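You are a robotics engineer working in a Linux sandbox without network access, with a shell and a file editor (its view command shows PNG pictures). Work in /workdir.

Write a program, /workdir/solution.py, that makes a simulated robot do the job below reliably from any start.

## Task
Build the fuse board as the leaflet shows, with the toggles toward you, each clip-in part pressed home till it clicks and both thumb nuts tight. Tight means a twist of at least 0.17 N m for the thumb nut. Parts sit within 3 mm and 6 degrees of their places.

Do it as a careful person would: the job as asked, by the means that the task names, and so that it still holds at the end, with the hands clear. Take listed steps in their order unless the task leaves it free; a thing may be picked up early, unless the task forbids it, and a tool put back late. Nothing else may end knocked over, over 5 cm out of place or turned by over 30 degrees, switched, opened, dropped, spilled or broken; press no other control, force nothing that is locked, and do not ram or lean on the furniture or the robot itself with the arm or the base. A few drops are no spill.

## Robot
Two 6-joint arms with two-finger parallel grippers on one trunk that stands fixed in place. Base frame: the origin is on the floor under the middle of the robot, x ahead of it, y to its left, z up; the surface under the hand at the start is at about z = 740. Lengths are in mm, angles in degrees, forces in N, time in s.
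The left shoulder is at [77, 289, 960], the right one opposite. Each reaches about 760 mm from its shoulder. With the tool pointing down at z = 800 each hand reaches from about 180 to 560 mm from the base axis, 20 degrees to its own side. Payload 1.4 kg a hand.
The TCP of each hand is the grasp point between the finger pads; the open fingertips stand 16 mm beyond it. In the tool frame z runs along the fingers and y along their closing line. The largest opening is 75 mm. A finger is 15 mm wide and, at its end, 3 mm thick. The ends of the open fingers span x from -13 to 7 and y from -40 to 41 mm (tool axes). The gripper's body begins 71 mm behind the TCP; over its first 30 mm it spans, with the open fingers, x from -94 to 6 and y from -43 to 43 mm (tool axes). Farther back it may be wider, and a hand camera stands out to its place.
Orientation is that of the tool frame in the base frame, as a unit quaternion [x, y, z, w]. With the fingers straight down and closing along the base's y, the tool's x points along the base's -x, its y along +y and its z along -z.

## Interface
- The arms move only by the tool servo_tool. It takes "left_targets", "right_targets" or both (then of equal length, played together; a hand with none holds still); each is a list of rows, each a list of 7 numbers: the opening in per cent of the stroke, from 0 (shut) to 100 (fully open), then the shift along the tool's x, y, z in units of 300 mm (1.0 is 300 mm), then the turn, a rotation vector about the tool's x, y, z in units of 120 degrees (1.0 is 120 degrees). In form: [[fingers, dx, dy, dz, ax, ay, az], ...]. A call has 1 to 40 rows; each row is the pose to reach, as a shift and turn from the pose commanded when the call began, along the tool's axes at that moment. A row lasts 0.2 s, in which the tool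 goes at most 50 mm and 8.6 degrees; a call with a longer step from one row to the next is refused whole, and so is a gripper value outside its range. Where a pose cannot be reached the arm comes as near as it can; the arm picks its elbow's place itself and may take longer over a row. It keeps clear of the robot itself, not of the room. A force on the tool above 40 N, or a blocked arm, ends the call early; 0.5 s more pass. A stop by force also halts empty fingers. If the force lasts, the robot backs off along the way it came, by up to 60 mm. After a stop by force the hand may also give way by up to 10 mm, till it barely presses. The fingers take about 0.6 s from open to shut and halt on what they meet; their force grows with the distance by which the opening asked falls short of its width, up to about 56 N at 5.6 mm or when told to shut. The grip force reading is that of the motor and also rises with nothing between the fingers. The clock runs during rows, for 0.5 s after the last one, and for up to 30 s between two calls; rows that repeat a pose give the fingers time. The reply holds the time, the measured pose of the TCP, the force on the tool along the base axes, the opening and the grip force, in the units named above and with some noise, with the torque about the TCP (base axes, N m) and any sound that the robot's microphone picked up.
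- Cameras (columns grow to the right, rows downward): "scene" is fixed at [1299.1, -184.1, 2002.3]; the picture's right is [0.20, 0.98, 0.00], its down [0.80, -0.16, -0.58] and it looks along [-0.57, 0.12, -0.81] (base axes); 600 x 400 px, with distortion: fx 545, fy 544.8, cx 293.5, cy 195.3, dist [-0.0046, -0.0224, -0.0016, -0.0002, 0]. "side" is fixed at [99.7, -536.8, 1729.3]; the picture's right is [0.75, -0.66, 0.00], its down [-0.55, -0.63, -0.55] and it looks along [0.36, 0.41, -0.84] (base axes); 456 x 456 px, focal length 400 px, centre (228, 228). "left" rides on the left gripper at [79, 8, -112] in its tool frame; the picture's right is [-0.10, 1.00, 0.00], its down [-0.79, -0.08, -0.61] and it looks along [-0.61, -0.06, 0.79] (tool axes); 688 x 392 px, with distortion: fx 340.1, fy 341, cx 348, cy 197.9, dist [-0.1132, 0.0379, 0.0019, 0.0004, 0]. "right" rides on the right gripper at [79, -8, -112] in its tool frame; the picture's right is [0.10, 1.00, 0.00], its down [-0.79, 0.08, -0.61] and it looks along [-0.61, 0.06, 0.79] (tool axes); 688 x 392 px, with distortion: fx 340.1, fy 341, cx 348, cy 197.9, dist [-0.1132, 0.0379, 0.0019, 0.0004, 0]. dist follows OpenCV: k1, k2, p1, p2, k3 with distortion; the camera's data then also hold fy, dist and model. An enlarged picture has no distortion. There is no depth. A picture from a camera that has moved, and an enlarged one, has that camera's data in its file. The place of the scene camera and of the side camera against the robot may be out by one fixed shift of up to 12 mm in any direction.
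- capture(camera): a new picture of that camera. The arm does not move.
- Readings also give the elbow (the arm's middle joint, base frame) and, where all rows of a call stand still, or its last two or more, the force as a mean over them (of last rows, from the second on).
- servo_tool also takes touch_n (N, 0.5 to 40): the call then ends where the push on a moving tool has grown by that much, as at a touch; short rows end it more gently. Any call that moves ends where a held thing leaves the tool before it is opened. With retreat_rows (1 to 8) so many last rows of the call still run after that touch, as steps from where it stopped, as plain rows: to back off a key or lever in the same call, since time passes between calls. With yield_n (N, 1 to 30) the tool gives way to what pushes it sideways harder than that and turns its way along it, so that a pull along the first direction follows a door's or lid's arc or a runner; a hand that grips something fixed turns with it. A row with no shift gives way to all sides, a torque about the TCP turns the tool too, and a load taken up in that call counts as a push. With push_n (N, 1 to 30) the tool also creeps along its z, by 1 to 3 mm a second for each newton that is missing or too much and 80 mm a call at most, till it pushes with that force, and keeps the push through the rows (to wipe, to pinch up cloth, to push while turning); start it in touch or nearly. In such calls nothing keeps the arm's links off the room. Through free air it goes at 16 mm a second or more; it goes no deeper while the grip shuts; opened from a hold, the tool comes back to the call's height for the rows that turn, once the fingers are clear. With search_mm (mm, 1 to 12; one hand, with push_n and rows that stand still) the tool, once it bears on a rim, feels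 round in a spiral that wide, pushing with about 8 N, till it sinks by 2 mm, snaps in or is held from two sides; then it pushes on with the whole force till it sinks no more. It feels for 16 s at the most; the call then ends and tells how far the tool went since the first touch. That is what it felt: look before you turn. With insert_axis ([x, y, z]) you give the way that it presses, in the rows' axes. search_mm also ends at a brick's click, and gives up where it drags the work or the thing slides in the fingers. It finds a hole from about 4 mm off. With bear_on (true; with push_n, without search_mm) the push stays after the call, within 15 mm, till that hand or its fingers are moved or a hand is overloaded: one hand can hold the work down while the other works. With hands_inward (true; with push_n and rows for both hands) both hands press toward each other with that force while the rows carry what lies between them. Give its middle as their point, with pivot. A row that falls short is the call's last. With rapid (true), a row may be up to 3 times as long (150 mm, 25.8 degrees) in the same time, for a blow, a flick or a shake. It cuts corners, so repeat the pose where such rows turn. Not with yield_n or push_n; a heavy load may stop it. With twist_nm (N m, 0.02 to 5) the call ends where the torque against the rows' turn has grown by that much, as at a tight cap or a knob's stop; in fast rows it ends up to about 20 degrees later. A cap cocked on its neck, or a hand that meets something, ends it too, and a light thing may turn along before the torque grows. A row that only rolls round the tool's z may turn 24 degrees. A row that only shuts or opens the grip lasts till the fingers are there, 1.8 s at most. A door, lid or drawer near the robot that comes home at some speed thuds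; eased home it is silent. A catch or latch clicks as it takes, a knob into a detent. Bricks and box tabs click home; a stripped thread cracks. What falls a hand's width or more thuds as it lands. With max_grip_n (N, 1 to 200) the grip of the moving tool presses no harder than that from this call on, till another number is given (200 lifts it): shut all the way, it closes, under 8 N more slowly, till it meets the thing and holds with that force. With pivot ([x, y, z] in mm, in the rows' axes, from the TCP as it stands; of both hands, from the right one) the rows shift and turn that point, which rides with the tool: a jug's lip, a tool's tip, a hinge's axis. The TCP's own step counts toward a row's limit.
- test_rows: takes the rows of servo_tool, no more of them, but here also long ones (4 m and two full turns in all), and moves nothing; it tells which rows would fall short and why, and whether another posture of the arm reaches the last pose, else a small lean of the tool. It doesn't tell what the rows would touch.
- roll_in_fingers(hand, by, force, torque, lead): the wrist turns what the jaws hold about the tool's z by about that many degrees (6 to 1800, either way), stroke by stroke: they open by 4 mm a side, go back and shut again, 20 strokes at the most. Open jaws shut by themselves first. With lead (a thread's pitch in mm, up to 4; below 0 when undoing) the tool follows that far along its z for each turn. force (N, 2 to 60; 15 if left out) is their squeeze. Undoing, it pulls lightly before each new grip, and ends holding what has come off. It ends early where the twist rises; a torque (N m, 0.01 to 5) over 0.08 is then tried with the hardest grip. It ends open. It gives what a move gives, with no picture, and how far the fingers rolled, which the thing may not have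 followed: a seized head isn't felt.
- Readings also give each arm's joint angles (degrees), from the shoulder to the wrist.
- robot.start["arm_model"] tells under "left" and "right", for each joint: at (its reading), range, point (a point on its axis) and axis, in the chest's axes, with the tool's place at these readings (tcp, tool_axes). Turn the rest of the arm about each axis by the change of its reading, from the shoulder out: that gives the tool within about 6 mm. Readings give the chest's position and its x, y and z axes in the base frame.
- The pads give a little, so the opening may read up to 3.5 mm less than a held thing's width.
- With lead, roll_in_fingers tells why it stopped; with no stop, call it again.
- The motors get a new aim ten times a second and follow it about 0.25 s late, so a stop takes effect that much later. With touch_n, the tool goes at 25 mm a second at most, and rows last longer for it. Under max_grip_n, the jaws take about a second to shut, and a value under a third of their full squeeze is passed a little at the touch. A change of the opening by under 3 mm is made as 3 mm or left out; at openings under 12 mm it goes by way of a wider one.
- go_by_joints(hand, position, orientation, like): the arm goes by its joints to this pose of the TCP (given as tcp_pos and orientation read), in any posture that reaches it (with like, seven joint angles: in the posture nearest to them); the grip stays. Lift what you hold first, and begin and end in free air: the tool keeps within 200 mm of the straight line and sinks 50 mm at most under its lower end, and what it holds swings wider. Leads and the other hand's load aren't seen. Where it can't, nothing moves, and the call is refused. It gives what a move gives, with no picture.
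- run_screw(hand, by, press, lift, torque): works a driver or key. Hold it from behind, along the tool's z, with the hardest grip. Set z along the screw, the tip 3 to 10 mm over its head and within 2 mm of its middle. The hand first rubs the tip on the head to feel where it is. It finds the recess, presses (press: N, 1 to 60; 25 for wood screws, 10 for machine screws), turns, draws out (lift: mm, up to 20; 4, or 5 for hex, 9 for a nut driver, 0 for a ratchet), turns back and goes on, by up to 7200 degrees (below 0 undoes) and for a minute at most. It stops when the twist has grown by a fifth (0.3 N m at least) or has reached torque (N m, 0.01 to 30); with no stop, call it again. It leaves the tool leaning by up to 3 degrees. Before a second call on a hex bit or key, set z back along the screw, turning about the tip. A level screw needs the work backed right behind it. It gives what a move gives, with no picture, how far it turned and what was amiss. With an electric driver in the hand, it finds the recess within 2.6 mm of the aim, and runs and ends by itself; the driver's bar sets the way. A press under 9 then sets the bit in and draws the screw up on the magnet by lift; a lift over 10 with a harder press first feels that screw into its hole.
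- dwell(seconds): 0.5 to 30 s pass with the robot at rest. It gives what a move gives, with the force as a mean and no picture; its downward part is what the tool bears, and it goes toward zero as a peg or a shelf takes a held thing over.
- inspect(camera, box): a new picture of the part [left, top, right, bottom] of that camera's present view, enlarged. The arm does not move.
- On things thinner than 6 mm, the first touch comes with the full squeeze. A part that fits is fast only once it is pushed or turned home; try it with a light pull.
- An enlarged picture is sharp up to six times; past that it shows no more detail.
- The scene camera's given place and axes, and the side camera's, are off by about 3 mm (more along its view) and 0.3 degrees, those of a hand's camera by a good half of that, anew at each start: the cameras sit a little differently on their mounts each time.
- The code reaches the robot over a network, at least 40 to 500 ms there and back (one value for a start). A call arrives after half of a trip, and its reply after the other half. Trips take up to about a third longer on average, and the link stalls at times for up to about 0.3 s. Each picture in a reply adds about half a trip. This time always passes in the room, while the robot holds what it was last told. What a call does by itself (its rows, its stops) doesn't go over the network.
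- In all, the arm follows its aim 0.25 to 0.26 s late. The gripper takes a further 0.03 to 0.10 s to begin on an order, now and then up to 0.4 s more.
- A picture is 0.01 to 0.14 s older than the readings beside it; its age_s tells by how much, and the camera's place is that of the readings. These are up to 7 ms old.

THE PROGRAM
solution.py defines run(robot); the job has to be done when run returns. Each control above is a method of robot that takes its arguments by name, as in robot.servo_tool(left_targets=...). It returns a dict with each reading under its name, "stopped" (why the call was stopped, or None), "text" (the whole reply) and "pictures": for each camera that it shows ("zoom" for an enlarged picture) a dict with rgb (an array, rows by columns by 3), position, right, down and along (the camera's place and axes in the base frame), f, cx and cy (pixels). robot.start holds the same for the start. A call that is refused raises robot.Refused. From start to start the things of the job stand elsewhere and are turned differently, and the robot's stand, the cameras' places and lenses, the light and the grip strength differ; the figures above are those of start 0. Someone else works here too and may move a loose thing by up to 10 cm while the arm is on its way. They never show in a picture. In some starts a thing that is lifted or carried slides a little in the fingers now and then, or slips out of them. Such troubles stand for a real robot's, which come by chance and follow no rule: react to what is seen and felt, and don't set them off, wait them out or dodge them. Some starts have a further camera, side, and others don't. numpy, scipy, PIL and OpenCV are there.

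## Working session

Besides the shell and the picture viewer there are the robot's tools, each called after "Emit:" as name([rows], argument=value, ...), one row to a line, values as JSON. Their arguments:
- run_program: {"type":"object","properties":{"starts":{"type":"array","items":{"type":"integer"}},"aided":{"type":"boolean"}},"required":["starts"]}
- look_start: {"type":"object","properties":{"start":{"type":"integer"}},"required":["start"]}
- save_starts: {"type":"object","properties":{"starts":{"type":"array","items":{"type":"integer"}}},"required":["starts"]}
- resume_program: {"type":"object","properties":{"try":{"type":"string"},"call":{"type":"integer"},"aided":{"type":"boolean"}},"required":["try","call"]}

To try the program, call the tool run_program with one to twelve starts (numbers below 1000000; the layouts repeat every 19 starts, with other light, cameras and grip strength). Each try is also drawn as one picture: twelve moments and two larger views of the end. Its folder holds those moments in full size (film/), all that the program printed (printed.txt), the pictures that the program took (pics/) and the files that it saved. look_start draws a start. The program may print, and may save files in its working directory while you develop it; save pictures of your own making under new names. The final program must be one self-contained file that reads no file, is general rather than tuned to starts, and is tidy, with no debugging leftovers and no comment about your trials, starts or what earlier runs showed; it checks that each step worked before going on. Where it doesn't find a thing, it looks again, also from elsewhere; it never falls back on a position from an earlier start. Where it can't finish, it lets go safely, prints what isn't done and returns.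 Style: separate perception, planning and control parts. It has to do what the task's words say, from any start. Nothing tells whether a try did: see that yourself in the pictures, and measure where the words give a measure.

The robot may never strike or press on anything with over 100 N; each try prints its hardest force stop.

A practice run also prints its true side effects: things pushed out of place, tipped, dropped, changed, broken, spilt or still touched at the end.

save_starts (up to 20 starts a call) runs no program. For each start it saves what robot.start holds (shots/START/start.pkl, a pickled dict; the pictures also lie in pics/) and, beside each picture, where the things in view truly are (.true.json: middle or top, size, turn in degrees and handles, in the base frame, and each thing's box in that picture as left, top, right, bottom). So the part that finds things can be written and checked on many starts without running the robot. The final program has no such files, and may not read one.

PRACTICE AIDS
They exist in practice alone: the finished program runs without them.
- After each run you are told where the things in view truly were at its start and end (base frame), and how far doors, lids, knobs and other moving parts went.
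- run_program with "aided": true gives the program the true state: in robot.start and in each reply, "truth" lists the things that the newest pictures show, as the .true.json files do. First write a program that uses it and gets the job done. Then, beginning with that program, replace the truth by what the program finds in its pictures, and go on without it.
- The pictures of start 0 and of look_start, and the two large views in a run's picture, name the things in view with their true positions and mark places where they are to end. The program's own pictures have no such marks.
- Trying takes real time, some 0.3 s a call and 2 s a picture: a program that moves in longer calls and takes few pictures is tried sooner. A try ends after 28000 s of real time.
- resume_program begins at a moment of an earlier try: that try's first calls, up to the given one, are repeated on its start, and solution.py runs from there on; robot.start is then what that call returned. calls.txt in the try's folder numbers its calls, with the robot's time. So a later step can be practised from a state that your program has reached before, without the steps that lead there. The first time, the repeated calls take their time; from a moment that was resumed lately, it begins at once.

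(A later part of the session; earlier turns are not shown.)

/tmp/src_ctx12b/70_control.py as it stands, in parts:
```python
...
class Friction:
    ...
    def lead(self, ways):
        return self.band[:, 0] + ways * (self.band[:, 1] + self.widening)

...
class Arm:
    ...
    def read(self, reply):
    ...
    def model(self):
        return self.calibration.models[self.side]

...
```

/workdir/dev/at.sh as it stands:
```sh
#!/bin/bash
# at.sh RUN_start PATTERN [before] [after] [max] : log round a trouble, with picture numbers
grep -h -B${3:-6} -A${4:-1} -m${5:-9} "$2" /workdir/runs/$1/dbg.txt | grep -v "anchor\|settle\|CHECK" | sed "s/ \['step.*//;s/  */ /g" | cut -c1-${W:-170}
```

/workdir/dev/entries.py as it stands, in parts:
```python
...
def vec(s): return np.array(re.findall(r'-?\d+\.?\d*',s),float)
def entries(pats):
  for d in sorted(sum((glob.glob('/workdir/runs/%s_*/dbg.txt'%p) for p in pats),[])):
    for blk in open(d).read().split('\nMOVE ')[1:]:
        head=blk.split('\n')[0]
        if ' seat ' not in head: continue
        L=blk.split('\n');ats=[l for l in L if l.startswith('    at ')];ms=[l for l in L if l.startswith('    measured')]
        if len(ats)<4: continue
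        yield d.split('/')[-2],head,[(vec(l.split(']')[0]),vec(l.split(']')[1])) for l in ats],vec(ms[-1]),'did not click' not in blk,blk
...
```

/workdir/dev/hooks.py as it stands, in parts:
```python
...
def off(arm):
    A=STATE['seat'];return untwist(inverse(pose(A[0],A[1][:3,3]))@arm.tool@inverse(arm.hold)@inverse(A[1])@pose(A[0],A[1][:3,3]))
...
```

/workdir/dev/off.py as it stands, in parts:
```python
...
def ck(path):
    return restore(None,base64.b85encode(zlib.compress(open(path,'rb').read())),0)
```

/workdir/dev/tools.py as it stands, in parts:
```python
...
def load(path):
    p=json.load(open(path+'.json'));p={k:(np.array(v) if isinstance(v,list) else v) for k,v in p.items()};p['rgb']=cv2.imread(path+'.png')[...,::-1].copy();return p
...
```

View /tmp/m.jpg

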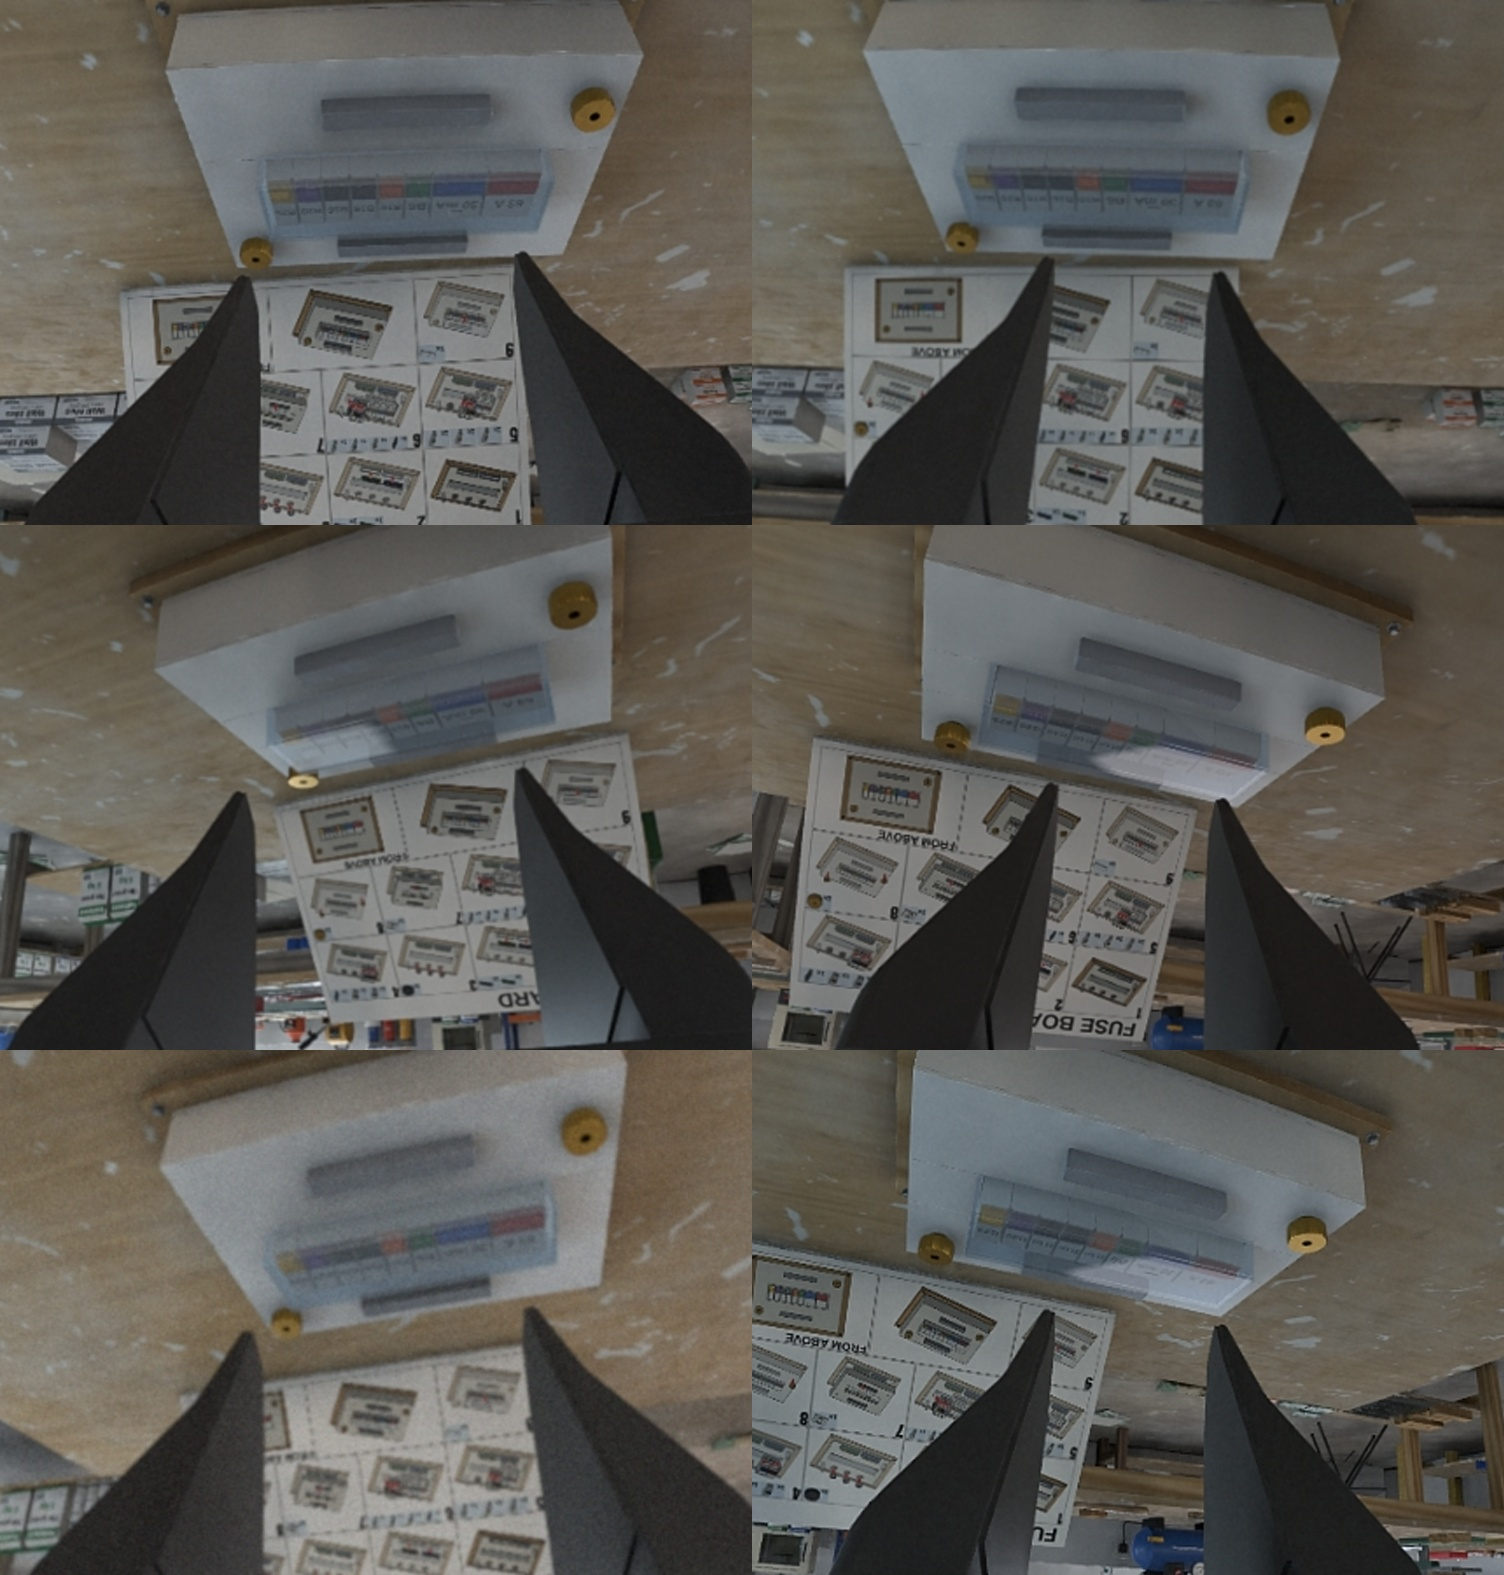

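```bash
cd /workdir; grep -n "JOINT_LIMITS =" -A2 src/*.py; sed -n '/^def solve_joints/,/^def /p' src/10_geometry.py; sed -n '/^class ArmModel/,/^class /p' src/40_calibration.py; W=140 dev/at.sh 061_start222 "cannot be held still" 44 0 1 | grep "MOVE\|reach\|measured\| at "; grep "settle" <(sed -n '/CHECKPOINT 793/,/TROUBLE/p' runs/061_start222/dbg.txt | head -50)
```

```text
src/20_models.py:9:JOINT_LIMITS = np.array([[-148, 173], [-88, 118], [24, 175], [-88, 88], [2, 178], [-118, 118]], float)
src/20_models.py-10-JOINT_AXES = (2, 1, 1, 1, 0, 2)
src/20_models.py-11-JOINT_STIFFNESS = np.array([80, 80, 80, 10, 10, 10]) * 1000       # N mm per radian
class ArmModel:
    """An arm as it truly is: with joint offsets, gears that play and give, and errors in its camera's mount and its own."""

    SPREAD = np.r_[.7, .5, .5, 2.5, 1.5, 2.2, [.04] * 6, 1.3, 1.3, 1.4, .12, .12, .12, 1.2, 1.2, .8, .25, .25, .03]

    def __init__(self, side, errors):
        self.side, self.offsets, self.play = side, errors[:6], GEAR_PLAY + errors[6:12]
        self.mount = CAMERA_MOUNTS[side] @ twist(errors[12:18])
        self.limits = JOINT_LIMITS + self.offsets[:, None]
        # The readings are nearly right with the hand pointing down straight ahead of its shoulder.
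        ahead = pose(pointing_down(), (400, 300 * side, 970))
        reached = tool_pose(side, solve_joints(side, ahead) + self.offsets)[:3, 3]
        self.usual_base = shift(ahead[:3, 3]) @ twist(errors[18:] + [0, 0, 3, 0, -.89, 0]) @ shift(-reached)
        self.base = self.usual_base         # set right for the place at hand when the board is seen from close by

    def excess(self, joints, slack):
        """By how much the joints are beyond their readings."""
        return self.offsets - self.play * slack + GEAR_GIVE * weight_torques(self.side, joints)

    def joints(self, motors, slack):
        return motors + self.excess(motors + self.offsets, slack)

    def frames(self, joints):
        return self.base @ arm_frames(self.side, joints)

    def tool(self, joints):
        return self.frames(joints)[..., 6, :, :]

    def solve(self, tools):
        return solve_joints(self.side, inverse(self.base) @ tools)

    def margins(self, joints):
        """How far each joint is from its nearer limit; below zero where there is no posture."""
        return np.nan_to_num(np.minimum(joints - self.limits[:, 0], self.limits[:, 1] - joints), nan=-90)

    def body(self, joints, opening):
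        """The placed shapes that make up the arm."""
        frames = self.frames(joints)
        return [(shape, frames[index]) for index, shape in LINK_SHAPES] + [(hand_shape(round(opening)), frames[6])]


class Calibration:
MOVE yellow breaker right seat 2.8 at [ 429. -283.] grip [ 1.2 0. 63.6] [ 0. 0. -1.] [-1. 0. -0.] 45.0 goal [485.1 -80.3 758.5] 2s
 reach [-0.2 0.1 -0.9 0. -0. -0.1] q [ -4. 30. 110. 41. 90. 86.]
 measured [-1.4 11.1 87.8 -4. 0.7 0.3]
 measured [ 0.9 16.8 89.2 -3.5 0.7 -0.1]
 measured [-0.4 16.2 89.9 -3.6 1. 0.3]
 measured [ 1.3 14.5 89.5 -3.7 0.6 0.1]
 measured [ 1.5 12.8 89.9 -4. 0.8 0.1]
 measured [-0.1 16.1 90.3 -3.3 0.7 0.1]
    settle 2 [ 2.9  9.7 -0.4 -2.2  0.9  0.1]
    settle 2 [ 3.8 10.8 -0.1 -2.4  1.1 -0.3]
    settle 2 [ 2.4  8.9  0.7 -2.2  0.7 -0.1]
    settle 2 [ 2.6  8.6  0.1 -2.   0.8  0. ]
    settle 2 [ 4.1 10.7 -0.5 -2.6  0.7 -0.1]
    settle 2 [ 4.2 10.3 -0.4 -2.5  0.8 -0.2]
```

```bash
cd /workdir; awk '$3==13 && $2==25 {printf "q %s %s %s %s %s %s  lead %s %s %s %s %s %s miss %s %s %s %s %s %s\n",$4,$5,$6,$7,$8,$9,$16,$17,$18,$19,$20,$21,$22,$23,$24,$25,$26,$27}' runs/061_start222/fric.txt | sed -n '1,9p'; cat > /tmp/a.py <<'E'
exec(open('/workdir/dev/off.py').read())
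s=ck('runs/061_start222/ck793.pkl');print(s.arms[1].model.offsets,s.arms[1].model.limits.T)
import pickle;st=pickle.load(open('shots/0/start.pkl','rb'));print([j['range'] for j in st['arm_model']['right']['joints']] if 'joints' in st['arm_model']['right'] else st['arm_model']['right'].keys())
E
python3 /tmp/a.py; grep -h "said" runs/061_start222/dbg.txt | grep -v snap | cut -c1-200 | head; sed -n '/^def solve_joints/,/^$/p' src/20_models.py
```

```text
q 21.26 51.42 46.87 86.04 87.95 111.0  lead 0.53 -2.37 0.32 5.24 -1.34 0.79 miss -0.18 0.03 0.28 -2.73 0.18 0.12
q 21.34 51.4 46.69 86.29 87.76 110.99  lead 0.61 -2.37 0.24 6.1 -1.31 0.68 miss -0.1 0.01 0.11 -2.48 -0.01 0.11
q 21.56 51.28 46.7 86.32 87.75 110.89  lead 0.44 -2.38 0.21 6.07 -1.46 0.6 miss 0.14 0.02 0.06 -2.78 0.15 0.1
q 21.32 51.36 46.7 86.25 87.43 110.5  lead 0.57 -2.47 0.18 6.13 -1.27 0.9 miss -0.09 0.11 0.06 -2.84 -0.16 -0.29
q 21.48 51.09 46.68 86.28 87.54 110.99  lead 0.47 -2.34 0.32 6.11 -1.31 0.6 miss 0.08 -0.1 -0.12 -2.66 0.01 0.22
q 21.32 50.97 47.52 86.18 87.64 110.69  lead 0.56 -2.14 -0.41 6.21 -1.41 0.73 miss -0.08 -0.22 0.72 -2.76 0.1 -0.08
q 21.47 51.47 46.05 86.21 87.46 110.79  lead 0.44 -2.64 0.86 6.18 -1.34 0.61 miss 0.11 0.47 -1.11 -2.59 -0.04 0.1
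q 21.26 50.93 47.51 86.38 87.45 110.69  lead 0.56 -2.45 0.27 6.0 -1.3 0.62 miss -0.1 -0.08 0.35 -2.41 -0.05 -0.0
q 21.36 50.89 47.33 86.36 87.36 110.6  lead 0.54 -2.21 -0.11 6.02 -1.18 0.73 miss -0.0 -0.26 0.48 -2.57 -0.12 -0.12
[-0.6  0.8 -0.4  4.6 -0.7  2.8] [[-148.6  -87.2   23.6  -83.4    1.3 -115.2]
 [ 172.4  118.8  174.6   92.6  177.3  120.8]]
dict_keys(['at', 'range', 'point', 'axis', 'slides', 'tcp', 'tool_axes'])
      said[757] heard: pop
      said[1074] stopped in row 8 (left hand): the arm was blocked; the commanded pose is now the measured one
def solve_joints(side, tools):
    """The elbow-up postures for tool poses; not a number where they are too far away."""
    turn = tools[..., :3, :3]
    wrist = tools[..., :3, 3] - turn @ np.add(LINKS[4], LINKS[5]) - [60, 300 * side, 960]
    azimuth = np.degrees(np.arctan2(wrist[..., 1], wrist[..., 0]))
    local = rot_z(-azimuth) @ turn
    swing = np.degrees(np.arcsin(np.clip(-local[..., 1, 2], -1, 1)))
    pitch = np.arctan2(local[..., 0, 2], local[..., 2, 2]) % (2 * np.pi)
    roll = np.degrees(np.arctan2(local[..., 1, 0], local[..., 1, 1]))
    out = norm(wrist[..., :2]) - LINKS[0][0] - LINKS[3][2] * np.sin(pitch)
    up = wrist[..., 2] - LINKS[3][2] * np.cos(pitch)
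    upper, lower = norm(LINKS[1]), norm(LINKS[2])
    cosine = (out ** 2 + up ** 2 - upper ** 2 - lower ** 2) / (2 * upper * lower)
    bend = np.arccos(np.where(np.abs(cosine) <= 1, cosine, np.nan))
    shoulder = np.degrees(np.arctan2(out, up) - np.arctan2(lower * np.sin(bend), upper + lower * np.cos(bend)))
    elbow = np.degrees(bend + np.arctan2(-LINKS[2][0], LINKS[2][2]))
    return np.stack([-side * azimuth, shoulder, elbow, np.degrees(pitch) - shoulder - elbow,
                     90 - side * swing, -side * roll], -1)
```

```bash
cd /workdir; cat > /tmp/a.py <<'E'
import glob,numpy as np,pickle
np.set_printoptions(precision=1,suppress=True,linewidth=200)
st=pickle.load(open('shots/0/start.pkl','rb'));print(st['arm_model']['right']['range'])
for f in sorted(glob.glob('runs/06[01]_*/fric.txt')+glob.glob('runs/057_*/fric.txt')):
    A=np.loadtxt(f)
    for side in (1,-1):
        B=A[A[:,0]==side];q,lead,miss=B[:,3:9],B[:,15:21],B[:,21:27];out=[]
        for j,lim in ((3,80),(3,-80),(5,110),(5,-110),(4,165),(2,-32)):
            s=np.sign(lim) ;m=(q[:,j]*s>abs(lim)) if j!=2 else q[:,j]<32
            if m.any():
                i=np.argmax(q[m,j]*s);bad=np.abs(miss[m,j])>1.5
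                out.append('J%d %.1f lead %.1f miss %.1f bad %d/%d'%(j+1,q[m,j][i],lead[m,j][i],miss[m,j][i],bad.sum(),m.sum()))
        o=[x for x in out if 'bad 0' not in x or x.startswith('J4 8') and float(x.split()[1])>85.5 or x.startswith('J6') and abs(float(x.split()[1]))>116]
        if o: print(f.split('/')[1],side,' | '.join(o))
E
python3 /tmp/a.py
```

```text
[[-148.0, 173.0], [-88.0, 118.0], [0.0, 0.0], [2.0, 175.0], [-88.0, 88.0], [2.0, 178.0], [-118.0, 118.0]]
057_start190 -1 J4 86.4 lead 0.9 miss 0.2 bad 0/14
057_start191 1 J4 86.7 lead 1.1 miss -0.1 bad 0/7
057_start191 -1 J4 86.9 lead 1.1 miss 0.0 bad 0/16
057_start192 -1 J6 117.0 lead 0.4 miss 0.4 bad 0/20 | J3 31.1 lead -0.3 miss -1.1 bad 1/3
057_start193 1 J4 86.8 lead 2.6 miss 0.1 bad 0/23
057_start194 1 J4 86.0 lead 1.2 miss -0.0 bad 0/21 | J3 27.1 lead 0.9 miss -2.1 bad 2/6
057_start194 -1 J4 86.3 lead 1.1 miss 0.3 bad 0/28
057_start196 1 J4 86.4 lead 0.9 miss 0.1 bad 0/5
057_start197 1 J4 86.7 lead 1.1 miss 0.2 bad 0/5
057_start197 -1 J4 86.0 lead 1.0 miss 0.3 bad 0/5
057_start198 -1 J4 86.5 lead 1.3 miss 0.4 bad 0/7 | J6 117.9 lead 0.5 miss 0.4 bad 0/20
060_start104 1 J3 28.8 lead 0.5 miss -1.9 bad 1/1
060_start148 1 J4 87.1 lead 1.0 miss 0.2 bad 0/13
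060_start148 -1 J4 87.8 lead 1.4 miss 0.3 bad 0/18
060_start195 1 J3 23.0 lead 4.0 miss -5.1 bad 2/6
060_start201 -1 J4 86.6 lead 0.8 miss 0.3 bad 2/26
060_start203 1 J4 86.1 lead 1.0 miss 0.3 bad 0/7
060_start203 -1 J4 86.6 lead 5.8 miss -1.4 bad 31/49
060_start207 1 J4 86.3 lead 0.6 miss 0.1 bad 0/6
060_start207 -1 J4 85.7 lead 1.2 miss 0.0 bad 0/4 | J6 117.9 lead 0.6 miss 0.3 bad 0/8
060_start208 1 J4 86.8 lead 1.0 miss 0.0 bad 0/4
061_start200 1 J4 85.8 lead 1.3 miss 0.0 bad 0/5
061_start204 1 J4 85.9 lead 1.2 miss 0.1 bad 0/4
061_start204 -1 J4 85.9 lead 1.1 miss 0.1 bad 0/8
061_start206 -1 J4 86.0 lead -1.8 miss 1.2 bad 0/8 | J3 22.6 lead 1.1 miss -2.0 bad 3/3
061_start210 1 J4 87.5 lead 1.0 miss 0.1 bad 0/4
061_start210 -1 J4 87.1 lead 1.0 miss 0.1 bad 0/8
061_start214 1 J3 23.9 lead 3.6 miss -2.8 bad 3/5
061_start216 1 J4 86.8 lead 1.3 miss 0.1 bad 0/7
061_start216 -1 J4 86.0 lead 0.6 miss 0.5 bad 0/6
061_start218 -1 J4 85.8 lead 0.8 miss -0.0 bad 0/8 | J6 -116.1 lead -0.7 miss -0.3 bad 0/7
061_start222 1 J4 86.0 lead 1.0 miss 0.3 bad 0/7
061_start222 -1 J4 86.4 lead 6.0 miss -2.9 bad 26/47
```

```bash
cd /workdir; grep -c "heard: pop" runs/0[56]*/dbg.txt | grep -v ":0"; grep -h "heard" runs/06*/dbg.txt runs/057*/dbg.txt | sed 's/.*heard: //' | cut -c1-30 | sort | uniq -c; W=130 dev/at.sh 061_start222 "heard: pop" 26 22 1 | grep -v "match\|refit\|register"; W=130 dev/at.sh 061_start204 "no straight way" 1 32 1 | grep -v "match\|refit\|register"
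```

```text
runs/061_start216/dbg.txt:1
runs/061_start218/dbg.txt:1
runs/061_start222/dbg.txt:1
      2 pop
      1 pop, pop
    371 snap
      1 snap | stopped in row 4 (right
      1 snap, pop, pop
      2 snap, snap
      1 snap, snap | stopped (right ha
      1 thud | stopped in row 6 (right
      1 thud | stopped in row 9 (left 
 reach [ 1. 0. -1. -0. 0. -0.2] q [ 5. 64. 46. 67. 97. 63.]
 grip right (0, 200) 44.3 58.6
 measured [-0.6 4.8 31. -4.9 0.5 0.2]
 measured [ 6.4 2.2 26.6 -6. -0.8 0.1]
 at [ 3.7 4.9 19. -5.6 0.1 0.1] [3.2, 3.2, -1.6] [ 26. 59. 48. 83. 94. 115.]
 measured [ 3.3 2.5 19.7 -6. 0.1 0. ]
 at [-2.4 5.5 24.9 -5.5 0.7 -0.6] [-5.0, -4.3, -1.5] 
 at [-4.3 7.9 3.7 -5.2 0.9 -0.3] [1.3, -1.8, 4.5] 
 at [-2. -3.9 2.3 -6.8 0.1 0.2] [9.4, 1.1, 2.1] 
 said[757] heard: pop
 at [-3.7 -0.7 1.1 -0.5 0.8 -0.7] [6.0, 0.6, 2.0] 
 said[762] heard: snap, snap
 grip right (57.3,) 57.2 0.0
STEP 13 yellow breaker
MOVE yellow breaker right set down 4.3 at [ 610. -407.] grip [ 0. -14.9 32.9] [ 0. 0.4 -0.9] [ 0. -0.9 -0.4] 17.8 goal [ 429.1 -28
 reach [ 1.9 0.1 -0. 0. 0.1 -0.2] q [-14. 60. 63. 38. 79. -28.]
 grip right (0, 200) 16.9 59.0
 grip right (29.9,) 29.9 0.0
TROUBLE the right hand has no straight way in
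MOVE green breaker right set down 4.8 at [ 502. -399.] grip [ 2.2 0.1 67. ] [ 0. -0. -1.] [-1. 0. -0.] 45.4 goal [ 254.1 -544.9 74
 measured [ 504.7 -231. 21.3 0. -0.4 -74.9]
 at [ 503.2 -232.1 -12.7 -0.4 -0.1 -75. ] [0.5, 0.4, 1.3] [-59. 19. 124. 39. 91. 106.]
 at [ 503.3 -231.6 -19.6 -0.1 -0.1 -75. ] [-1.1, 0.2, 4.0] [-59. 19. 125. 37. 91. 106.]
 grip right (57.4,) 57.3 0.2
MOVE green breaker right seat 3.8 at [ 253. -544.] grip [ 9.8 0. 67.8] [-0.5 0. -0.9] [ 0.9 0. -0.5] 45.0 goal [484.8 -42. 758.5] 
 reach [ 1.6 0. -0.7 0. 0.2 0. ] q [-61. 17. 128. 27. 62. -74.]
 grip right (0, 200) 44.4 52.8
 at [ 502.8 -231.9 21.5 -0.4 0.2 -75.6] [-0.3, -0.4, -3.8] [-61. 11. 124. 37. 62. -74.]
 measured [ 502.5 -231.8 22.1 -0.2 0.2 -75.6]
 measured [ 2.2 -7.1 94.7 5.7 -0.4 0.5]
```

```bash
cd /workdir; for s in 216 218; do echo == $s; grep -n "heard\|^MOVE\|^TROUBLE\|^STEP" runs/061_start$s/dbg.txt | sed 's/ grip .*goal//;s/  */ /g' | grep -B5 -A12 "pop" | cut -c1-130; done;  grep -B3 -A3 "snap, snap" runs/06*/dbg.txt runs/057*/dbg.txt | grep "heard" | cut -c1-150
```

```text
== 216
643:MOVE yellow breaker right seat 4.7 at [ 411. -410.] [533.7 -31.8 758.6] 2s
668: said[855] heard: snap
673:STEP 14 end stop
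674:MOVE end stop left set down 11.2 at [719. 157.] [285.1 159.6 740. ] 4s
689:MOVE end stop right seat 4.8 at [287. 159.] [533.6 -45.8 758.6] 3s
724: said[926] heard: pop
725: said[927] heard: snap
726:TROUBLE the end stop did not click ['step', 'attempt', 'carry_out', 'clip_in']
728:MOVE end stop right seat 7.5 at [533. -46.] [533.6 -45.8 758.6] 6s
756:TROUBLE the end stop did not click ['step', 'attempt', 'carry_out', 'clip_in']
758:MOVE end stop right set down 5.5 at [533. -46.] [ 565.1 -295.4 745. ] 4s
763:MOVE end stop right set down 6.8 at [ 566. -295.] [ 390.1 -400.4 740. ] 4s
777:MOVE end stop right seat 5.3 at [ 391. -402.] [533.6 -45.8 758.6] 2s
806: said[1020] heard: snap
811:STEP 15 hood
812:MOVE hood left drag 30.4 at [773. 390.] [746.1 443.1 740. ] 9s
821:MOVE hood left set down 9.2 at [744. 448.] [381.5 429.2 740. ] 6s
839:MOVE hood left seat 1.6 at [383. 430.] [533.8 49.2 756.9] 2s
== 218
888:MOVE end stop right set down 8.5 at [533. -44.] [ 320.2 -294.9 740. ] 5s
895:MOVE end stop right seat 7.5 at [ 319. -294.] [533.6 -45.3 758.8] 5s
921:TROUBLE the end stop did not click ['step', 'attempt', 'carry_out', 'clip_in']
923:MOVE end stop right set down 9.1 at [535. -43.] [ 390.2 -399.9 740. ] 3s
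930:MOVE end stop right seat 8.1 at [ 388. -399.] [533.6 -45.3 758.8] 5s
954: said[1217] heard: pop, pop
956: said[1218] heard: snap, snap | stopped (right hand): the arm was blocked (hand on something outside); the commanded pose is n
960:STEP 15 hood
961:MOVE hood left drag 26.1 at [767. 413.] [707.9 344.9 739.8] 9s
970:MOVE hood left drag 32.2 at [713. 344.] [692.3 365.2 740. ] 11s
979:MOVE clear cover left set down 1.4 at [508. 293.] [331.9 -60.3 740. ] 36s
997:MOVE hood left drag 24.6 at [690. 369.] [565. 452.1 740. ] 7s
1006:MOVE hood left seat 2.2 at [564. 456.] [533.9 49.7 757. ] 4s
1052:STEP 16 thumb nut
1053:MOVE thumb nut left seat 3.4 at [415. 521.] [470.2 162. 806.7] 9s
1088:MOVE thumb nut left screw down 4.1 at [470. 162.] [470.2 162. 806.7] 9s
1147:STEP 17 thumb nut
1148:MOVE thumb nut left set down 7.3 at [445. 585.] [309.1 214.2 740.1] 6s
runs/061_start218/dbg.txt-      said[1217] heard: pop, pop
runs/061_start218/dbg.txt:      said[1218] heard: snap, snap | stopped (right hand): the arm was blocked (hand on something outside); the commanded po
runs/061_start222/dbg.txt-      said[757] heard: pop
runs/061_start222/dbg.txt:      said[762] heard: snap, snap
runs/057_start191/dbg.txt-      said[1406] heard: snap, pop, pop
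runs/057_start191/dbg.txt:      said[1408] heard: snap, snap
```

```bash
cd /workdir; sed -n '689,757p' runs/061_start216/dbg.txt | grep -v "match\|refit\|register\|settle\|CHECK" | sed 's/  */ /g' | cut -c1-140; echo; sed -n '930,960p' runs/061_start218/dbg.txt | grep -v "match\|refit\|register\|settle\|CHECK" | sed 's/  */ /g' | cut -c1-140; echo; grep -B22 -A8 "snap, pop, pop" runs/057_start191/dbg.txt | grep -v "match\|refit\|register\|settle\|CHECK" | sed 's/  */ /g' | cut -c1-140; grep -B40 "snap, pop, pop" runs/057_start191/dbg.txt | grep MOVE | cut -c1-100
```

```text
MOVE end stop right seat 4.8 at [287. 159.] grip [14.2 0. 20.4] [-0.7 0. -0.7] [ 0.7 0. -0.7] 48.0 goal [533.6 -45.8 758.6] 3s
 anchor [3.7, -0.9, 1.3] clicks 5
 reach [ 1.2 -1. -0.3 0.2 0.1 0.1] q [ 61. 43. 110. -17. 79. -10.]
 grip right (0, 200) 47.1 56.9
 measured [10.5 1.8 98.3 6.8 0.1 -1.5]
 measured [ 5.2 -2.2 97.6 6.3 -2.3 -0.5]
 at [ 2.1 -2.8 20.3 6.2 -0.2 0.3] [0.7, -0.2, 2.2] [ 17. 53. 79. 27. 45. -67.]
 measured [ 2.2 -2.4 20.8 5.9 -1.9 0.4]
 measured [ 6.4 -1.8 18.5 5.9 -2.6 0. ]
 at [ 1.7 -3.3 18.2 5.7 -0.8 -0.1] [2.3, -3.4, 1.6] 
 at [ 0.3 -6.2 4. 5. -0.1 -0.3] [0.4, -5.2, 5.4] 
 at [ 1. 1.1 1.3 5.8 0.3 -0.2] [-9.6, -3.1, 5.2] 
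 at [-1.3 -1.7 0.3 -0.4 0.3 0.2] [-6.3, -3.4, 3.6] 
 anchor [-8.7, -16.1, 28.3] clicks 5
 said[926] heard: pop
 said[927] heard: snap
TROUBLE the end stop did not click ['step', 'attempt', 'carry_out', 'clip_in']
MOVE end stop right seat 7.5 at [533. -46.] grip [15.7 0.4 17.8] [-0.8 -0. -0.6] [ 0.6 0. -0.8] 48.1 goal [533.6 -45.8 758.6] 6s
 measured [ 5.8 -2.1 98.1 6. 5. 0.1]
 measured [ 6.3 -2.1 100.5 5.8 -2. -0.3]
 at [ 2.5 -2.1 21.4 5.9 0.3 -0.1] [0.7, 0.5, 1.3] [ 17. 53. 79. 25. 43. -67.]
 measured [ 2.5 -2. 21.8 5.7 -1.9 -0. ]
 measured [ 6.4 -3.9 17.6 5.8 -0.4 0.4]
 at [ 0.5 -5.5 18.1 5.2 -0.1 -0.1] [0.8, -3.6, 2.5] 
 at [ 0.8 -3.8 4.5 5.7 -0.4 -0.1] [-0.2, -3.6, 5.5] 
 at [ 1. 1.4 1.8 6.1 0.1 -0.1] [-11.0, -3.7, 5.3] 
 at [-1.2 -1.6 0.5 -0.8 -0.1 -0. ] [-6.3, -3.5, 4.2] 
 anchor [-9.0, -15.4, 28.4] clicks 6
TROUBLE the end stop did not click ['step', 'attempt', 'carry_out', 'clip_in']

MOVE end stop right seat 8.1 at [ 388. -399.] grip [13. 0. 37.4] [-0.7 0. -0.7] [ 0.7 0. -0.7] 48.0 goal [533.6 -45.3 758.8] 5s
 anchor [0.5, 0.5, -2.1] clicks 8
 reach [-4.1 -0.6 1.6 0. -0.7 0.1] q [-18. 18. 153. -36. 88. -3.]
 grip right (0, 200) 47.2 56.0
 measured [ 6.6 -0.9 99.4 6.1 -0.1 -0.5]
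 at [ 4.9 -2.7 17.7 6.1 0. 0.2] [-0.3, -1.0, 1.5] [ 18. 50. 79. 29. 48. -66.]
 measured [ 3.9 -3.5 17.6 5.9 -0.4 0.2]
 at [ 1.3 -3.4 18.5 5.8 -0. 0. ] [-1.6, -4.2, 2.1] 
 at [ 0.7 -1.7 7.8 6.2 0.2 -0.2] [-1.2, -4.7, 8.4] 
 at [ 0.4 1.6 8.1 5.9 -0.2 0. ] [-9.3, -4.8, 5.8] 
 at [-1.5 0.1 5.7 -0.2 0.7 0. ] [-7.8, -4.6, 4.4] 
 said[1217] heard: pop, pop
 anchor [-7.0, -14.7, 28.6] clicks 8
 said[1218] heard: snap, snap | stopped (right hand): the arm was blocked (hand on something outside); the commanded pose is now the measure
 anchor [-2.0, -1.9, 2.6] clicks 9
 grip right (60.0,) 59.9 0.1
STEP 15 hood

 measured [-0.6 -0.2 76.8 4. -1.8 -0.7]
 measured [-3.3 -2.2 78.6 5.5 -1. 0. ]
 at [-3.5 -2.9 37.1 4.9 -1.3 -0. ] [0.5, -0.4, 0.9] [ 28. 36. 84. 42. 66. -61.]
 measured [-1.3 -2.9 37.6 6.3 -2.9 -0.6]
 measured [-3.3 -2.2 41.7 5.2 -0.5 0.5]
 measured [-2.3 -2.7 38.3 5.3 -1.2 -0.2]
 at [-1.5 -5.5 20.2 4.6 -1.6 -0. ] [-1.4, -1.6, 7.4] 
 at [ 4.2 0.5 17.9 5.1 -2. -0.6] [-9.6, -1.4, 4.4] 
 at [ 5.9 0.5 5.3 0.1 -2.2 -0.5] [-8.5, -2.9, 0.9] 
 said[1406] heard: snap, pop, pop
 at [ 1.2 -0.1 1. -0.1 -0.5 -0.2] [0.5, 1.0, 9.0] 
 anchor [0.5, 1.0, 9.0] clicks 11
 said[1408] heard: snap, snap
 grip right (66.4,) 66.4 0.1
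 anchor [0.5, 0.0, -2.2] clicks 5
 anchor [0.1, 0.3, -1.8] clicks 12
END rss 417 cpu 355
MOVE clear cover left set down 5.0 at [228.  13.] grip [24.4  0.  23. ] [-0.3  0.  -1. ] [-1.   0.  
MOVE clear cover right seat 3.6 at [317. 225.] grip [-5.4  0.  21.3] [ 0.5  0.  -0.9] [-0.9  0.  -0.
```

```bash
cd /workdir; cat > /tmp/a.py <<'E'
import sys;sys.path.insert(0,'dev')
from entries import *
for d,head,ats,m,ok,blk in entries(['052','057','060','061']):
    if not head.startswith('end stop') or len(ats)<5: continue
    g=vec(head.split('grip')[1].split('goal')[0]);goal=vec(head.split('goal')[1])
    if ats[1][0][0]>4 and 0: continue
    hs=[l.split('heard:')[1][:12] for l in blk.split('\n') if 'heard' in l];an=[vec(l.split(']')[0]) for l in blk.split('\n') if l.startswith('    anchor [')]
    F=max(an,key=lambda a:a[2])
    print('OK ' if ok else 'BAD',d[:3],d[9:].ljust(3),head.split()[2][0],int(goal[0]),'g',g[[0,2]].round(),'lean %3.0f'%np.degrees(np.arctan2(g[3],-g[5])),'x%+.0f'%np.sign(g[6]),'m',m[[0,1,4]],'|',ats[2][0][:3],ats[3][0][:3],ats[4][0][:3],'F',F.round(),'R' if 'grip '+head.split()[2]+' (5' in blk.split('at [')[-1].split('heard')[0] else '')
E
python3 /tmp/a.py | sed 's/  */ /g;s/\[ /[/g' | sort -k1,1 -s | head -48
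```

```text
BAD 057 197 r 532 g [14. 25.] lean -45 x+1 m [6.8 -3.2 -1.4] | [0.7 -3.3 18.4] [0.3 -5.1 3.8] [0.7 1.3 2.1] F [-9. -14. 28.] 
BAD 060 208 r 484 g [15. 19.] lean -53 x+1 m [6.7 3.3 -2.9] | [-1.9 2.6 4.1] [-0.6 -3. 2.7] [-0.9 -0.9 1.9] F [-9. -18. 28.] 
BAD 061 216 r 533 g [14. 20.] lean -45 x+1 m [6.4 -1.8 -2.6] | [0.3 -6.2 4. ] [1. 1.1 1.3] [-1.3 -1.7 0.3] F [-9. -16. 28.] 
BAD 061 216 r 533 g [16. 18.] lean -53 x+1 m [6.4 -3.9 -0.4] | [0.8 -3.8 4.5] [1. 1.4 1.8] [-1.2 -1.6 0.5] F [-9. -15. 28.] 
BAD 061 218 r 533 g [14. 20.] lean -45 x+1 m [4.8 -3. -2.4] | [-0.7 -4.2 19.9] [-1.1 -3.4 3.5] [1.2 2. 1.7] F [-9. -16. 29.] 
BAD 061 218 r 533 g [14. 19.] lean -53 x+1 m [5. -3.6 -1.4] | [0.6 -6.9 4. ] [0.3 1.5 2. ] [-1.2 -0.9 0.1] F [-11. -16. 28.] 
BAD 061 218 r 533 g [-6. 20.] lean 6 x+1 m [4. -2.9 1.4] | [-0.3 -3.2 7.6] [0.3 3.4 6.1] [-2.7 0.1 4.2] F [3. -3. 29.] 
BAD 061 218 r 533 g [-6. 41.] lean 6 x+1 m [4.5 -4.2 0.2] | [-0.9 -1.4 7.1] [-0.4 3.6 7.4] [-3.3 0.3 5.5] F [2. -0. 3.] 
BAD 061 222 r 485 g [-15. 19.] lean 53 x-1 m [5.2 -3.6 -1.1] | [0.5 -4.4 3.2] [1. -4.4 2.9] [-0.1 -6.8 4.5] F [-5. -15. 30.] 
OK 052 128 r 484 g [15. 24.] lean -53 x+1 m [5. -3.6 -1.2] | [0.3 -6. 3.9] [0.4 1.7 1.9] [-1.8 -0.7 0.4] F [4. -2. 14.] 
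OK 052 39 r 484 g [-15. 24.] lean 53 x-1 m [5.9 2.8 -1.1] | [0.1 0.9 3.1] [0.1 -2.1 2.1] [-0.1 0.4 1.7] F [3. -1. 11.] 
OK 052 59 r 484 g [15. 24.] lean -53 x+1 m [5.6 2.5 -0.8] | [1.4 0.2 1.8] [1.4 -1.9 1.1] [0.6 0.2 0.8] F [-0. -1. 16.] 
OK 052 79 r 535 g [15. 24.] lean -53 x+1 m [6.8 -3.3 -1.1] | [0.1 -4. 3.5] [0.4 1.8 1.7] [-2.4 -0.9 0.2] F [1. -3. 14.] 
OK 052 99 r 483 g [-15. 24.] lean 53 x-1 m [4.8 -1.9 -1.4] | [-0.1 -3.8 3.1] [0.6 1.9 1.8] [-0.5 -0. 0.3] F [3. -2. 17.] 
OK 057 190 r 483 g [-15. 24.] lean 53 x-1 m [5.8 -2.7 -0.6] | [-0.3 -4.3 3.5] [-0.1 -3.3 3.5] [-2. -1.1 -0.1] F [0. -2. 12.] 
OK 057 191 r 485 g [15. 24.] lean -53 x+1 m [5.2 3.5 -2.1] | [-0.3 1.2 2.9] [-0.2 -3. 1.1] [-0.3 -0.5 1.7] F [1. -4. 12.] 
OK 057 192 r 484 g [15. 24.] lean -53 x+1 m [5.5 -2.8 -1.2] | [-0.7 -5.9 3.6] [0.2 2.1 1.5] [-3.1 -1. 0.2] F [-1. -3. 13.] 
OK 057 193 r 534 g [-15. 24.] lean 53 x-1 m [5.7 -2.7 -0.8] | [-0.2 -4.4 4.1] [0.8 1.6 2. ] [-2.1 -1. 0.4] F [-3. -2. 17.] 
OK 057 194 r 484 g [15. 24.] lean -53 x+1 m [5.1 1.9 -1.6] | [-0.1 2.9 3.9] [-2.6 -0.8 3.7] [-1.1 -0.2 1.7] F [3. -3. 16.] 
OK 057 196 r 484 g [-15. 24.] lean 53 x-1 m [6.4 2.2 -0.2] | [-0.2 1.7 3.6] [0.4 -3.4 0.8] [-0.5 -0.3 0.6] F [-1. -2. 12.] 
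OK 057 197 r 532 g [6. 24.] lean -6 x-1 m [5. -3.3 -1.1] | [-0.7 -5.1 4.3] [-0.2 1.2 2.5] [-3.8 -2.1 1.5] F [2. -1. 16.] 
OK 057 198 r 483 g [-15. 24.] lean 53 x-1 m [5.9 2.2 -1.2] | [-0.7 0.2 2.7] [-0.7 -2.4 2.9] [-1. 0.7 2.3] F [3. -2. 16.] 
OK 060 104 r 534 g [15. 19.] lean -53 x+1 m [6.3 -1.9 0. ] | [-1.2 -4.6 18.8] [-0.4 -4.4 3.3] [-0.5 0.9 1. ] F [3. -1. 12.] 
OK 060 148 r 483 g [-15. 19.] lean 53 x-1 m [4.5 2.1 0.2] | [-1. 0. 2.4] [-1.1 -2.5 2.2] [-1.1 0.1 2.2] F [-1. -1. 10.] 
OK 060 195 r 484 g [15. 19.] lean -53 x+1 m [4.2 2.1 -0.6] | [0.2 -0.6 1.7] [1. -3.2 1.2] [0.1 -0.7 0.3] F [-3. -2. 12.] 
OK 060 201 r 484 g [-15. 19.] lean 53 x-1 m [5.6 -2.8 -0.6] | [-1.1 -4.6 4.3] [1.5 1.1 2.3] [-2. -1.3 1.5] F [2. -0. 15.] 
OK 060 202 r 483 g [15. 19.] lean -53 x+1 m [5.9 3.1 -0.3] | [1.1 2.6 3.8] [0.7 -3.1 2.1] [0.6 -0.6 0.5] F [2. -4. 12.] 
OK 060 203 r 485 g [-15. 19.] lean 53 x-1 m [5.9 2. -0.4] | [0.4 0.5 1.1] [-0.1 -2.3 1.2] [0. 0.4 1.2] F [2. -0. 12.] 
OK 060 207 r 483 g [15. 19.] lean -53 x+1 m [6.7 3. -1.1] | [0.4 0.4 1.6] [-0.4 -2.1 1.7] [-0.4 -0. 1.2] F [2. -2. 10.] 
OK 060 208 r 484 g [15. 19.] lean -58 x+1 m [5.4 -3.1 0.4] | [-0.9 -2.2 4.2] [0.8 1.9 1.6] [-2.4 -1.9 0.2] F [4. -1. 16.] 
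OK 061 200 r 482 g [-15. 19.] lean 53 x-1 m [4.6 2.3 0.1] | [-0.8 -0.1 2.4] [-0.6 -2.5 2.7] [-2.1 -0.2 1.6] F [-2. -1. 11.] 
OK 061 204 r 484 g [-15. 19.] lean 53 x-1 m [4.8 -1.1 -0.8] | [0.3 -3.7 3.9] [-0.1 1.2 2.1] [0.1 -0.7 -0.2] F [-6. -1. 5.] 
OK 061 206 r 484 g [-15. 27.] lean 61 x-1 m [6.6 2.3 -1.2] | [-0.3 0.4 2.3] [0.9 -1.8 1.7] [1.2 0.6 0.2] F [1. -1. 12.] 
OK 061 214 r 484 g [-15. 19.] lean 53 x-1 m [5.1 1.7 -1.5] | [-0.2 -0.2 3. ] [0.2 -3.5 1.4] [-0.5 -0.6 1. ] F [1. -2. 11.] 
OK 061 216 r 533 g [-7. 24.] lean 17 x+1 m [6.5 -2.1 -0.1] | [-0.2 -0.4 1.7] [1. 1.4 1.1] [-2.3 -2. 0.2] F [-5. -3. 16.] 
OK 061 218 r 533 g [13. 37.] lean -45 x+1 m [3.9 -3.5 -0.4] | [0.7 -1.7 7.8] [0.4 1.6 8.1] [-1.5 0.1 5.7] F [-7. -15. 29.] 
OK 061 222 r 485 g [-16. 19.] lean 53 x-1 m [6. 1.9 -1.3] | [0.7 0.5 1.5] [0.5 -2. 1.3] [0.3 0.6 1.3] F [1. -3. 17.] 
```

```bash
cd /workdir; sed -n '/^def rail_feet/,/^def module/p;/^def end_stop/,/^def terminal_bar/p' src/20_models.py | head -40; sed -n 136,170p src/20_models.py
```

```text
def rail_feet(paint, half_width, half_length, taper):
    def outline(side, half, inner, z):
        return [(-half, side * inner, z), (half, side * inner, z), (half, side * half_length, z), (-half, side * half_length, z)]

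    levels = ((half_width - taper, 20.2, 0), (half_width - .6 * taper, 17.8, 2.4), (half_width, 17.8, 6))
    return [Solid(paint, outline(side, *low), outline(side, *high)) for side in (-1, 1) for low, high in zip(levels, levels[1:])]


@dataclass(frozen=True)
class Faces:
    """Two parallel faces to grip: their centre, the way across, their distance and their half sizes."""
    centre: tuple
    across: np.ndarray
    width: float
    along: np.ndarray
    half: tuple


@dataclass(eq=False)
class Kind:
    """A sort of part: its telling paint, how it looks, what room it takes, where it can be held,
    how it may be put down, its weight in N, the turns that leave it the same, and how hard it may be squeezed."""
    name: str
    key: int
    shape: Shape
    hull: Shape
    faces: list
    rests: list
    weight: float
    twins: tuple = (0,)
    squeeze: float = 200

    def __post_init__(self):
        self.twins = pose(rot_z(self.twins))
        self.skin = self.hull.skin(max(6, self.hull.radius / 8))
        self.key_points = np.vstack([solid.skin(max(2, self.hull.radius / 20)) for solid in self.shape.solids if solid.paint == self.key])
        self.round, self.large = len(self.twins) > 2, self.hull.radius > 80
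        self.rests = [self.resting(turn) for turn in self.rests]
        self.ups = self.stable_ups()

# ======================================================================================
# Models: the board and its parts. The board's x runs to the robot's right and its y away
# from the robot; a part's origin is the middle of its underside as it sits on the board.
# ======================================================================================

STUDS = ((-112, -64), (112, 64))
GROMMET_HOLES = ((-60, 68), (0, 68), (60, 68))
SOCKETS = {BLUE: (-46, -72), GREEN: (50, -72)}
PLATE, RAIL_SEAT, HOOD_TOP, STUD_TOP = 17, 18.55, 67, 76.5
THREAD_LENGTH, THREAD_PITCH, TIGHT = 6.5, 1, .17         # mm, mm and N m


def board_shape():
    solids = [box(WOOD, 152, 108, (0, 12)), box(WHITE, 135, 94.8, (12, PLATE)), box(STEEL, 108.3, 17.5, (22.25, 24.55))]
    solids += walls(WHITE, 0, 0, 131, 91, 2, (PLATE, 22.7))
    solids += [box(WHITE, (s * 101.3, s * 108.8), 16, (PLATE, 30.5)) for s in (-1, 1)]
    solids += [disc(STEEL, s * 143.1, t * 99.1, 4.5, (12, 12.6), 12) for s in (-1, 1) for t in (-1, 1)]
    for paint, place in SOCKETS.items():
        solids += walls(paint, *place, 43.55, 10.5, 2.8, (PLATE, 20.75))
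    for place in STUDS:
        solids += [disc(WHITE, *place, 8.1, (PLATE, 62.3)), disc(WHITE, *place, 8.1, (62.3, 63.7), top_radius=6.8),
                   disc(STEEL, *place, 2.9, (62.3, STUD_TOP), 12)]
    for place in GROMMET_HOLES:
        solids += collar(WHITE, *place, [(10.7, PLATE), (14.9, PLATE), (14.9, 22.75), (11.9, 22.75), (10.7, 20.8)])
        solids += [disc(DARK, *place, 11, (PLATE, PLATE + .1))]
    return Shape(solids)


BOARD = board_shape()
BOARD_HULL = Shape([box(WOOD, 152, 108, (0, 12)), box(WHITE, 135, 95, (12, 18)), box(STEEL, 108, 17.5, (PLATE, 24.5)),
                    box(WHITE, 75, (53, 83), (PLATE, 22.8)), box(WHITE, (-95, 99), (-90, -56), (PLATE, 21)),
                    *walls(WHITE, 0, 0, 131, 91, 2, (PLATE, 22.7))]
                   + [box(WHITE, (s * 101.3, s * 108.8), 16, (PLATE, 30.5)) for s in (-1, 1)]
                   + [disc(WHITE, *place, 8.7, (PLATE, STUD_TOP), 8) for place in STUDS])
```

```bash
cd /workdir; sed -n '689,757p' runs/061_start216/dbg.txt | grep "match\|refit" | sed 's/  */ /g' | cut -c1-120; grep -n "MOVE end stop right seat" runs/061_start218/dbg.txt | cut -c1-20
```

```text
 match right 0.57 n232 [-0.4 0.6 -0.9 -0.2 0. 1.1] v213
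 match right 0.54 n345 [-2.4 0.3 1.8 -0.2 3.4 0.2] v214
 refit [-0.8 0.1 -0.5 -0.1 1.6 0.2] TRUE-est [2.2 2.3 0.5] tilt 0 yaw -105.0
 match right 0.59 n414 [-2.8 0.6 2.6 1.7 10.5 0.8] v216
 match scene 0.77 n66 [-1.2 -0. 0.5 0. -2.7 0.1] v217
 match side 0.61 n218 [ 0.1 -0.3 1.3 0.8 -1.2 -0.2] v218
 refit [-0.7 0.5 0.9 0.9 -0.1 0. ] TRUE-est [1.8 1.2 0.2] tilt 7 yaw -91.0
 match right 0.56 n445 [-1.7 0.3 1.9 0.4 3.5 0.4] v220
 refit [-0.4 0.2 -0.1 0.2 2.3 0.2] TRUE-est [1.7 2.1 1. ] tilt 6 yaw -90.0
 match right 0.67 n358 [-1.5 -0.2 1.8 -0.9 2.7 -0.2] v222
 refit [-0.3 -0.3 -0. -0.4 1.6 0. ] TRUE-est [1.6 1.4 0.7] tilt 7 yaw -89.0
 match right 0.65 n357 [-1.7 0. 1.8 -0.4 3.6 -0.1] v224
 refit [-0.6 -0.1 -0.1 -0.2 2.5 -0.1] TRUE-est [1. 1.4 1. ] tilt 8 yaw -89.0
 match right 0.45 n398 [-1.5 0.3 1.6 0.7 2.5 0.2] v226
 match scene 0.80 n72 [-0.3 -0. 0.3 0. -8.3 0. ] v227
 match side 0.61 n226 [ 0.3 -0.4 0.4 0.4 -7. -0.1] v228
 refit [ 0.8 0.1 0.4 0.3 -4.9 -0.2] TRUE-est [1.5 1. 0.5] tilt 10 yaw -89.0
 match right 0.58 n446 [-1.4 0.4 1.6 0.4 3.6 0.5] v230
 refit [-0.4 0.2 -0.1 0.2 2.3 0.3] TRUE-est [1.5 1.4 1. ] tilt 6 yaw -89.0
 match right 0.62 n354 [-1.5 -0.2 1.6 -0.8 3.1 -0.1] v232
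 refit [-0.5 -0.3 -0.1 -0.4 2.1 0. ] TRUE-est [1.2 0.7 0.7] tilt 8 yaw -89.0
 match right 0.60 n357 [-1.2 -0.1 1.7 -0.6 0.3 -0.4] v234
 refit [-0.1 -0.1 0. -0.3 0.2 -0.2] TRUE-est [1.2 1. 0.9] tilt 9 yaw -89.0
730:MOVE end stop ri
752:MOVE end stop ri
773:MOVE end stop ri
807:MOVE end stop ri
851:MOVE end stop ri
895:MOVE end stop ri
930:MOVE end stop ri
```

```bash
cd /workdir; python3 dev/m.py 061_start216 2 214 216 220 224; sed -n '/^def weigh_fits/,/^def \|^class /p' src/30_vision.py; sed -n '/^def doubt_matrix/,/^def /p' src/30_vision.py; sed -n '/^def end_stop/,/^def /p' src/20_models.py
```

```text
def weigh_fits(shape, frame, pivot, doubt, sightings, depth_spread):
    """The likeliest pose from an expected one and some views' fits, which tell little along their lines of sight."""
    information, pull = np.linalg.inv(doubt), np.zeros(6)
    for view, fit in sightings:
        sight = unit(apply(frame, shape.middle) - view.frame[:3, 3]) @ pivot[:3, :3]
        noise = doubt_matrix(np.repeat((.3, .7), 3) * (1 if view.camera in SIDES else 2), depth_spread * sight)
        weight = np.linalg.inv(noise + 4 * np.linalg.inv(fit.information + 1e-4 * np.eye(6)))
        information, pull = information + weight, pull + weight @ untwist(inverse(pivot) @ fit.frame @ inverse(frame) @ pivot)
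    return pivot @ twist(np.linalg.solve(information, pull)) @ inverse(pivot) @ frame
def doubt_matrix(spread, stretch):
    """The covariance of a twist with a spread along each axis and a further one along some shift."""
    stretch = np.r_[stretch, 0, 0, 0]
    return np.diag(np.square(spread)) + np.outer(stretch, stretch)


def weigh_fits(shape, frame, pivot, doubt, sightings, depth_spread):
def end_stop():
    body = box(SLATE, 4.9, 24, (6, 36))
    hull = [body] + [box(SLATE, 4.9, (s * 17.8, s * 24), (0, 6)) for s in (-1, 1)]
    faces = [Faces((0, 0, 19), Y, 48, Z, (17, 4.9)), Faces((0, 0, 21), X, 9.8, Y, (24, 15)), Faces((0, 0, 21), Z, 30, Y, (16, 4.9))]
    return Kind('end stop', SLATE, Shape([body] + rail_feet(SLATE, 4.9, 24, .3)), Shape(hull), faces, [UPRIGHT, ON_FLANK[0]], .15, (0, 180))


def terminal_bar(name, paint):
```

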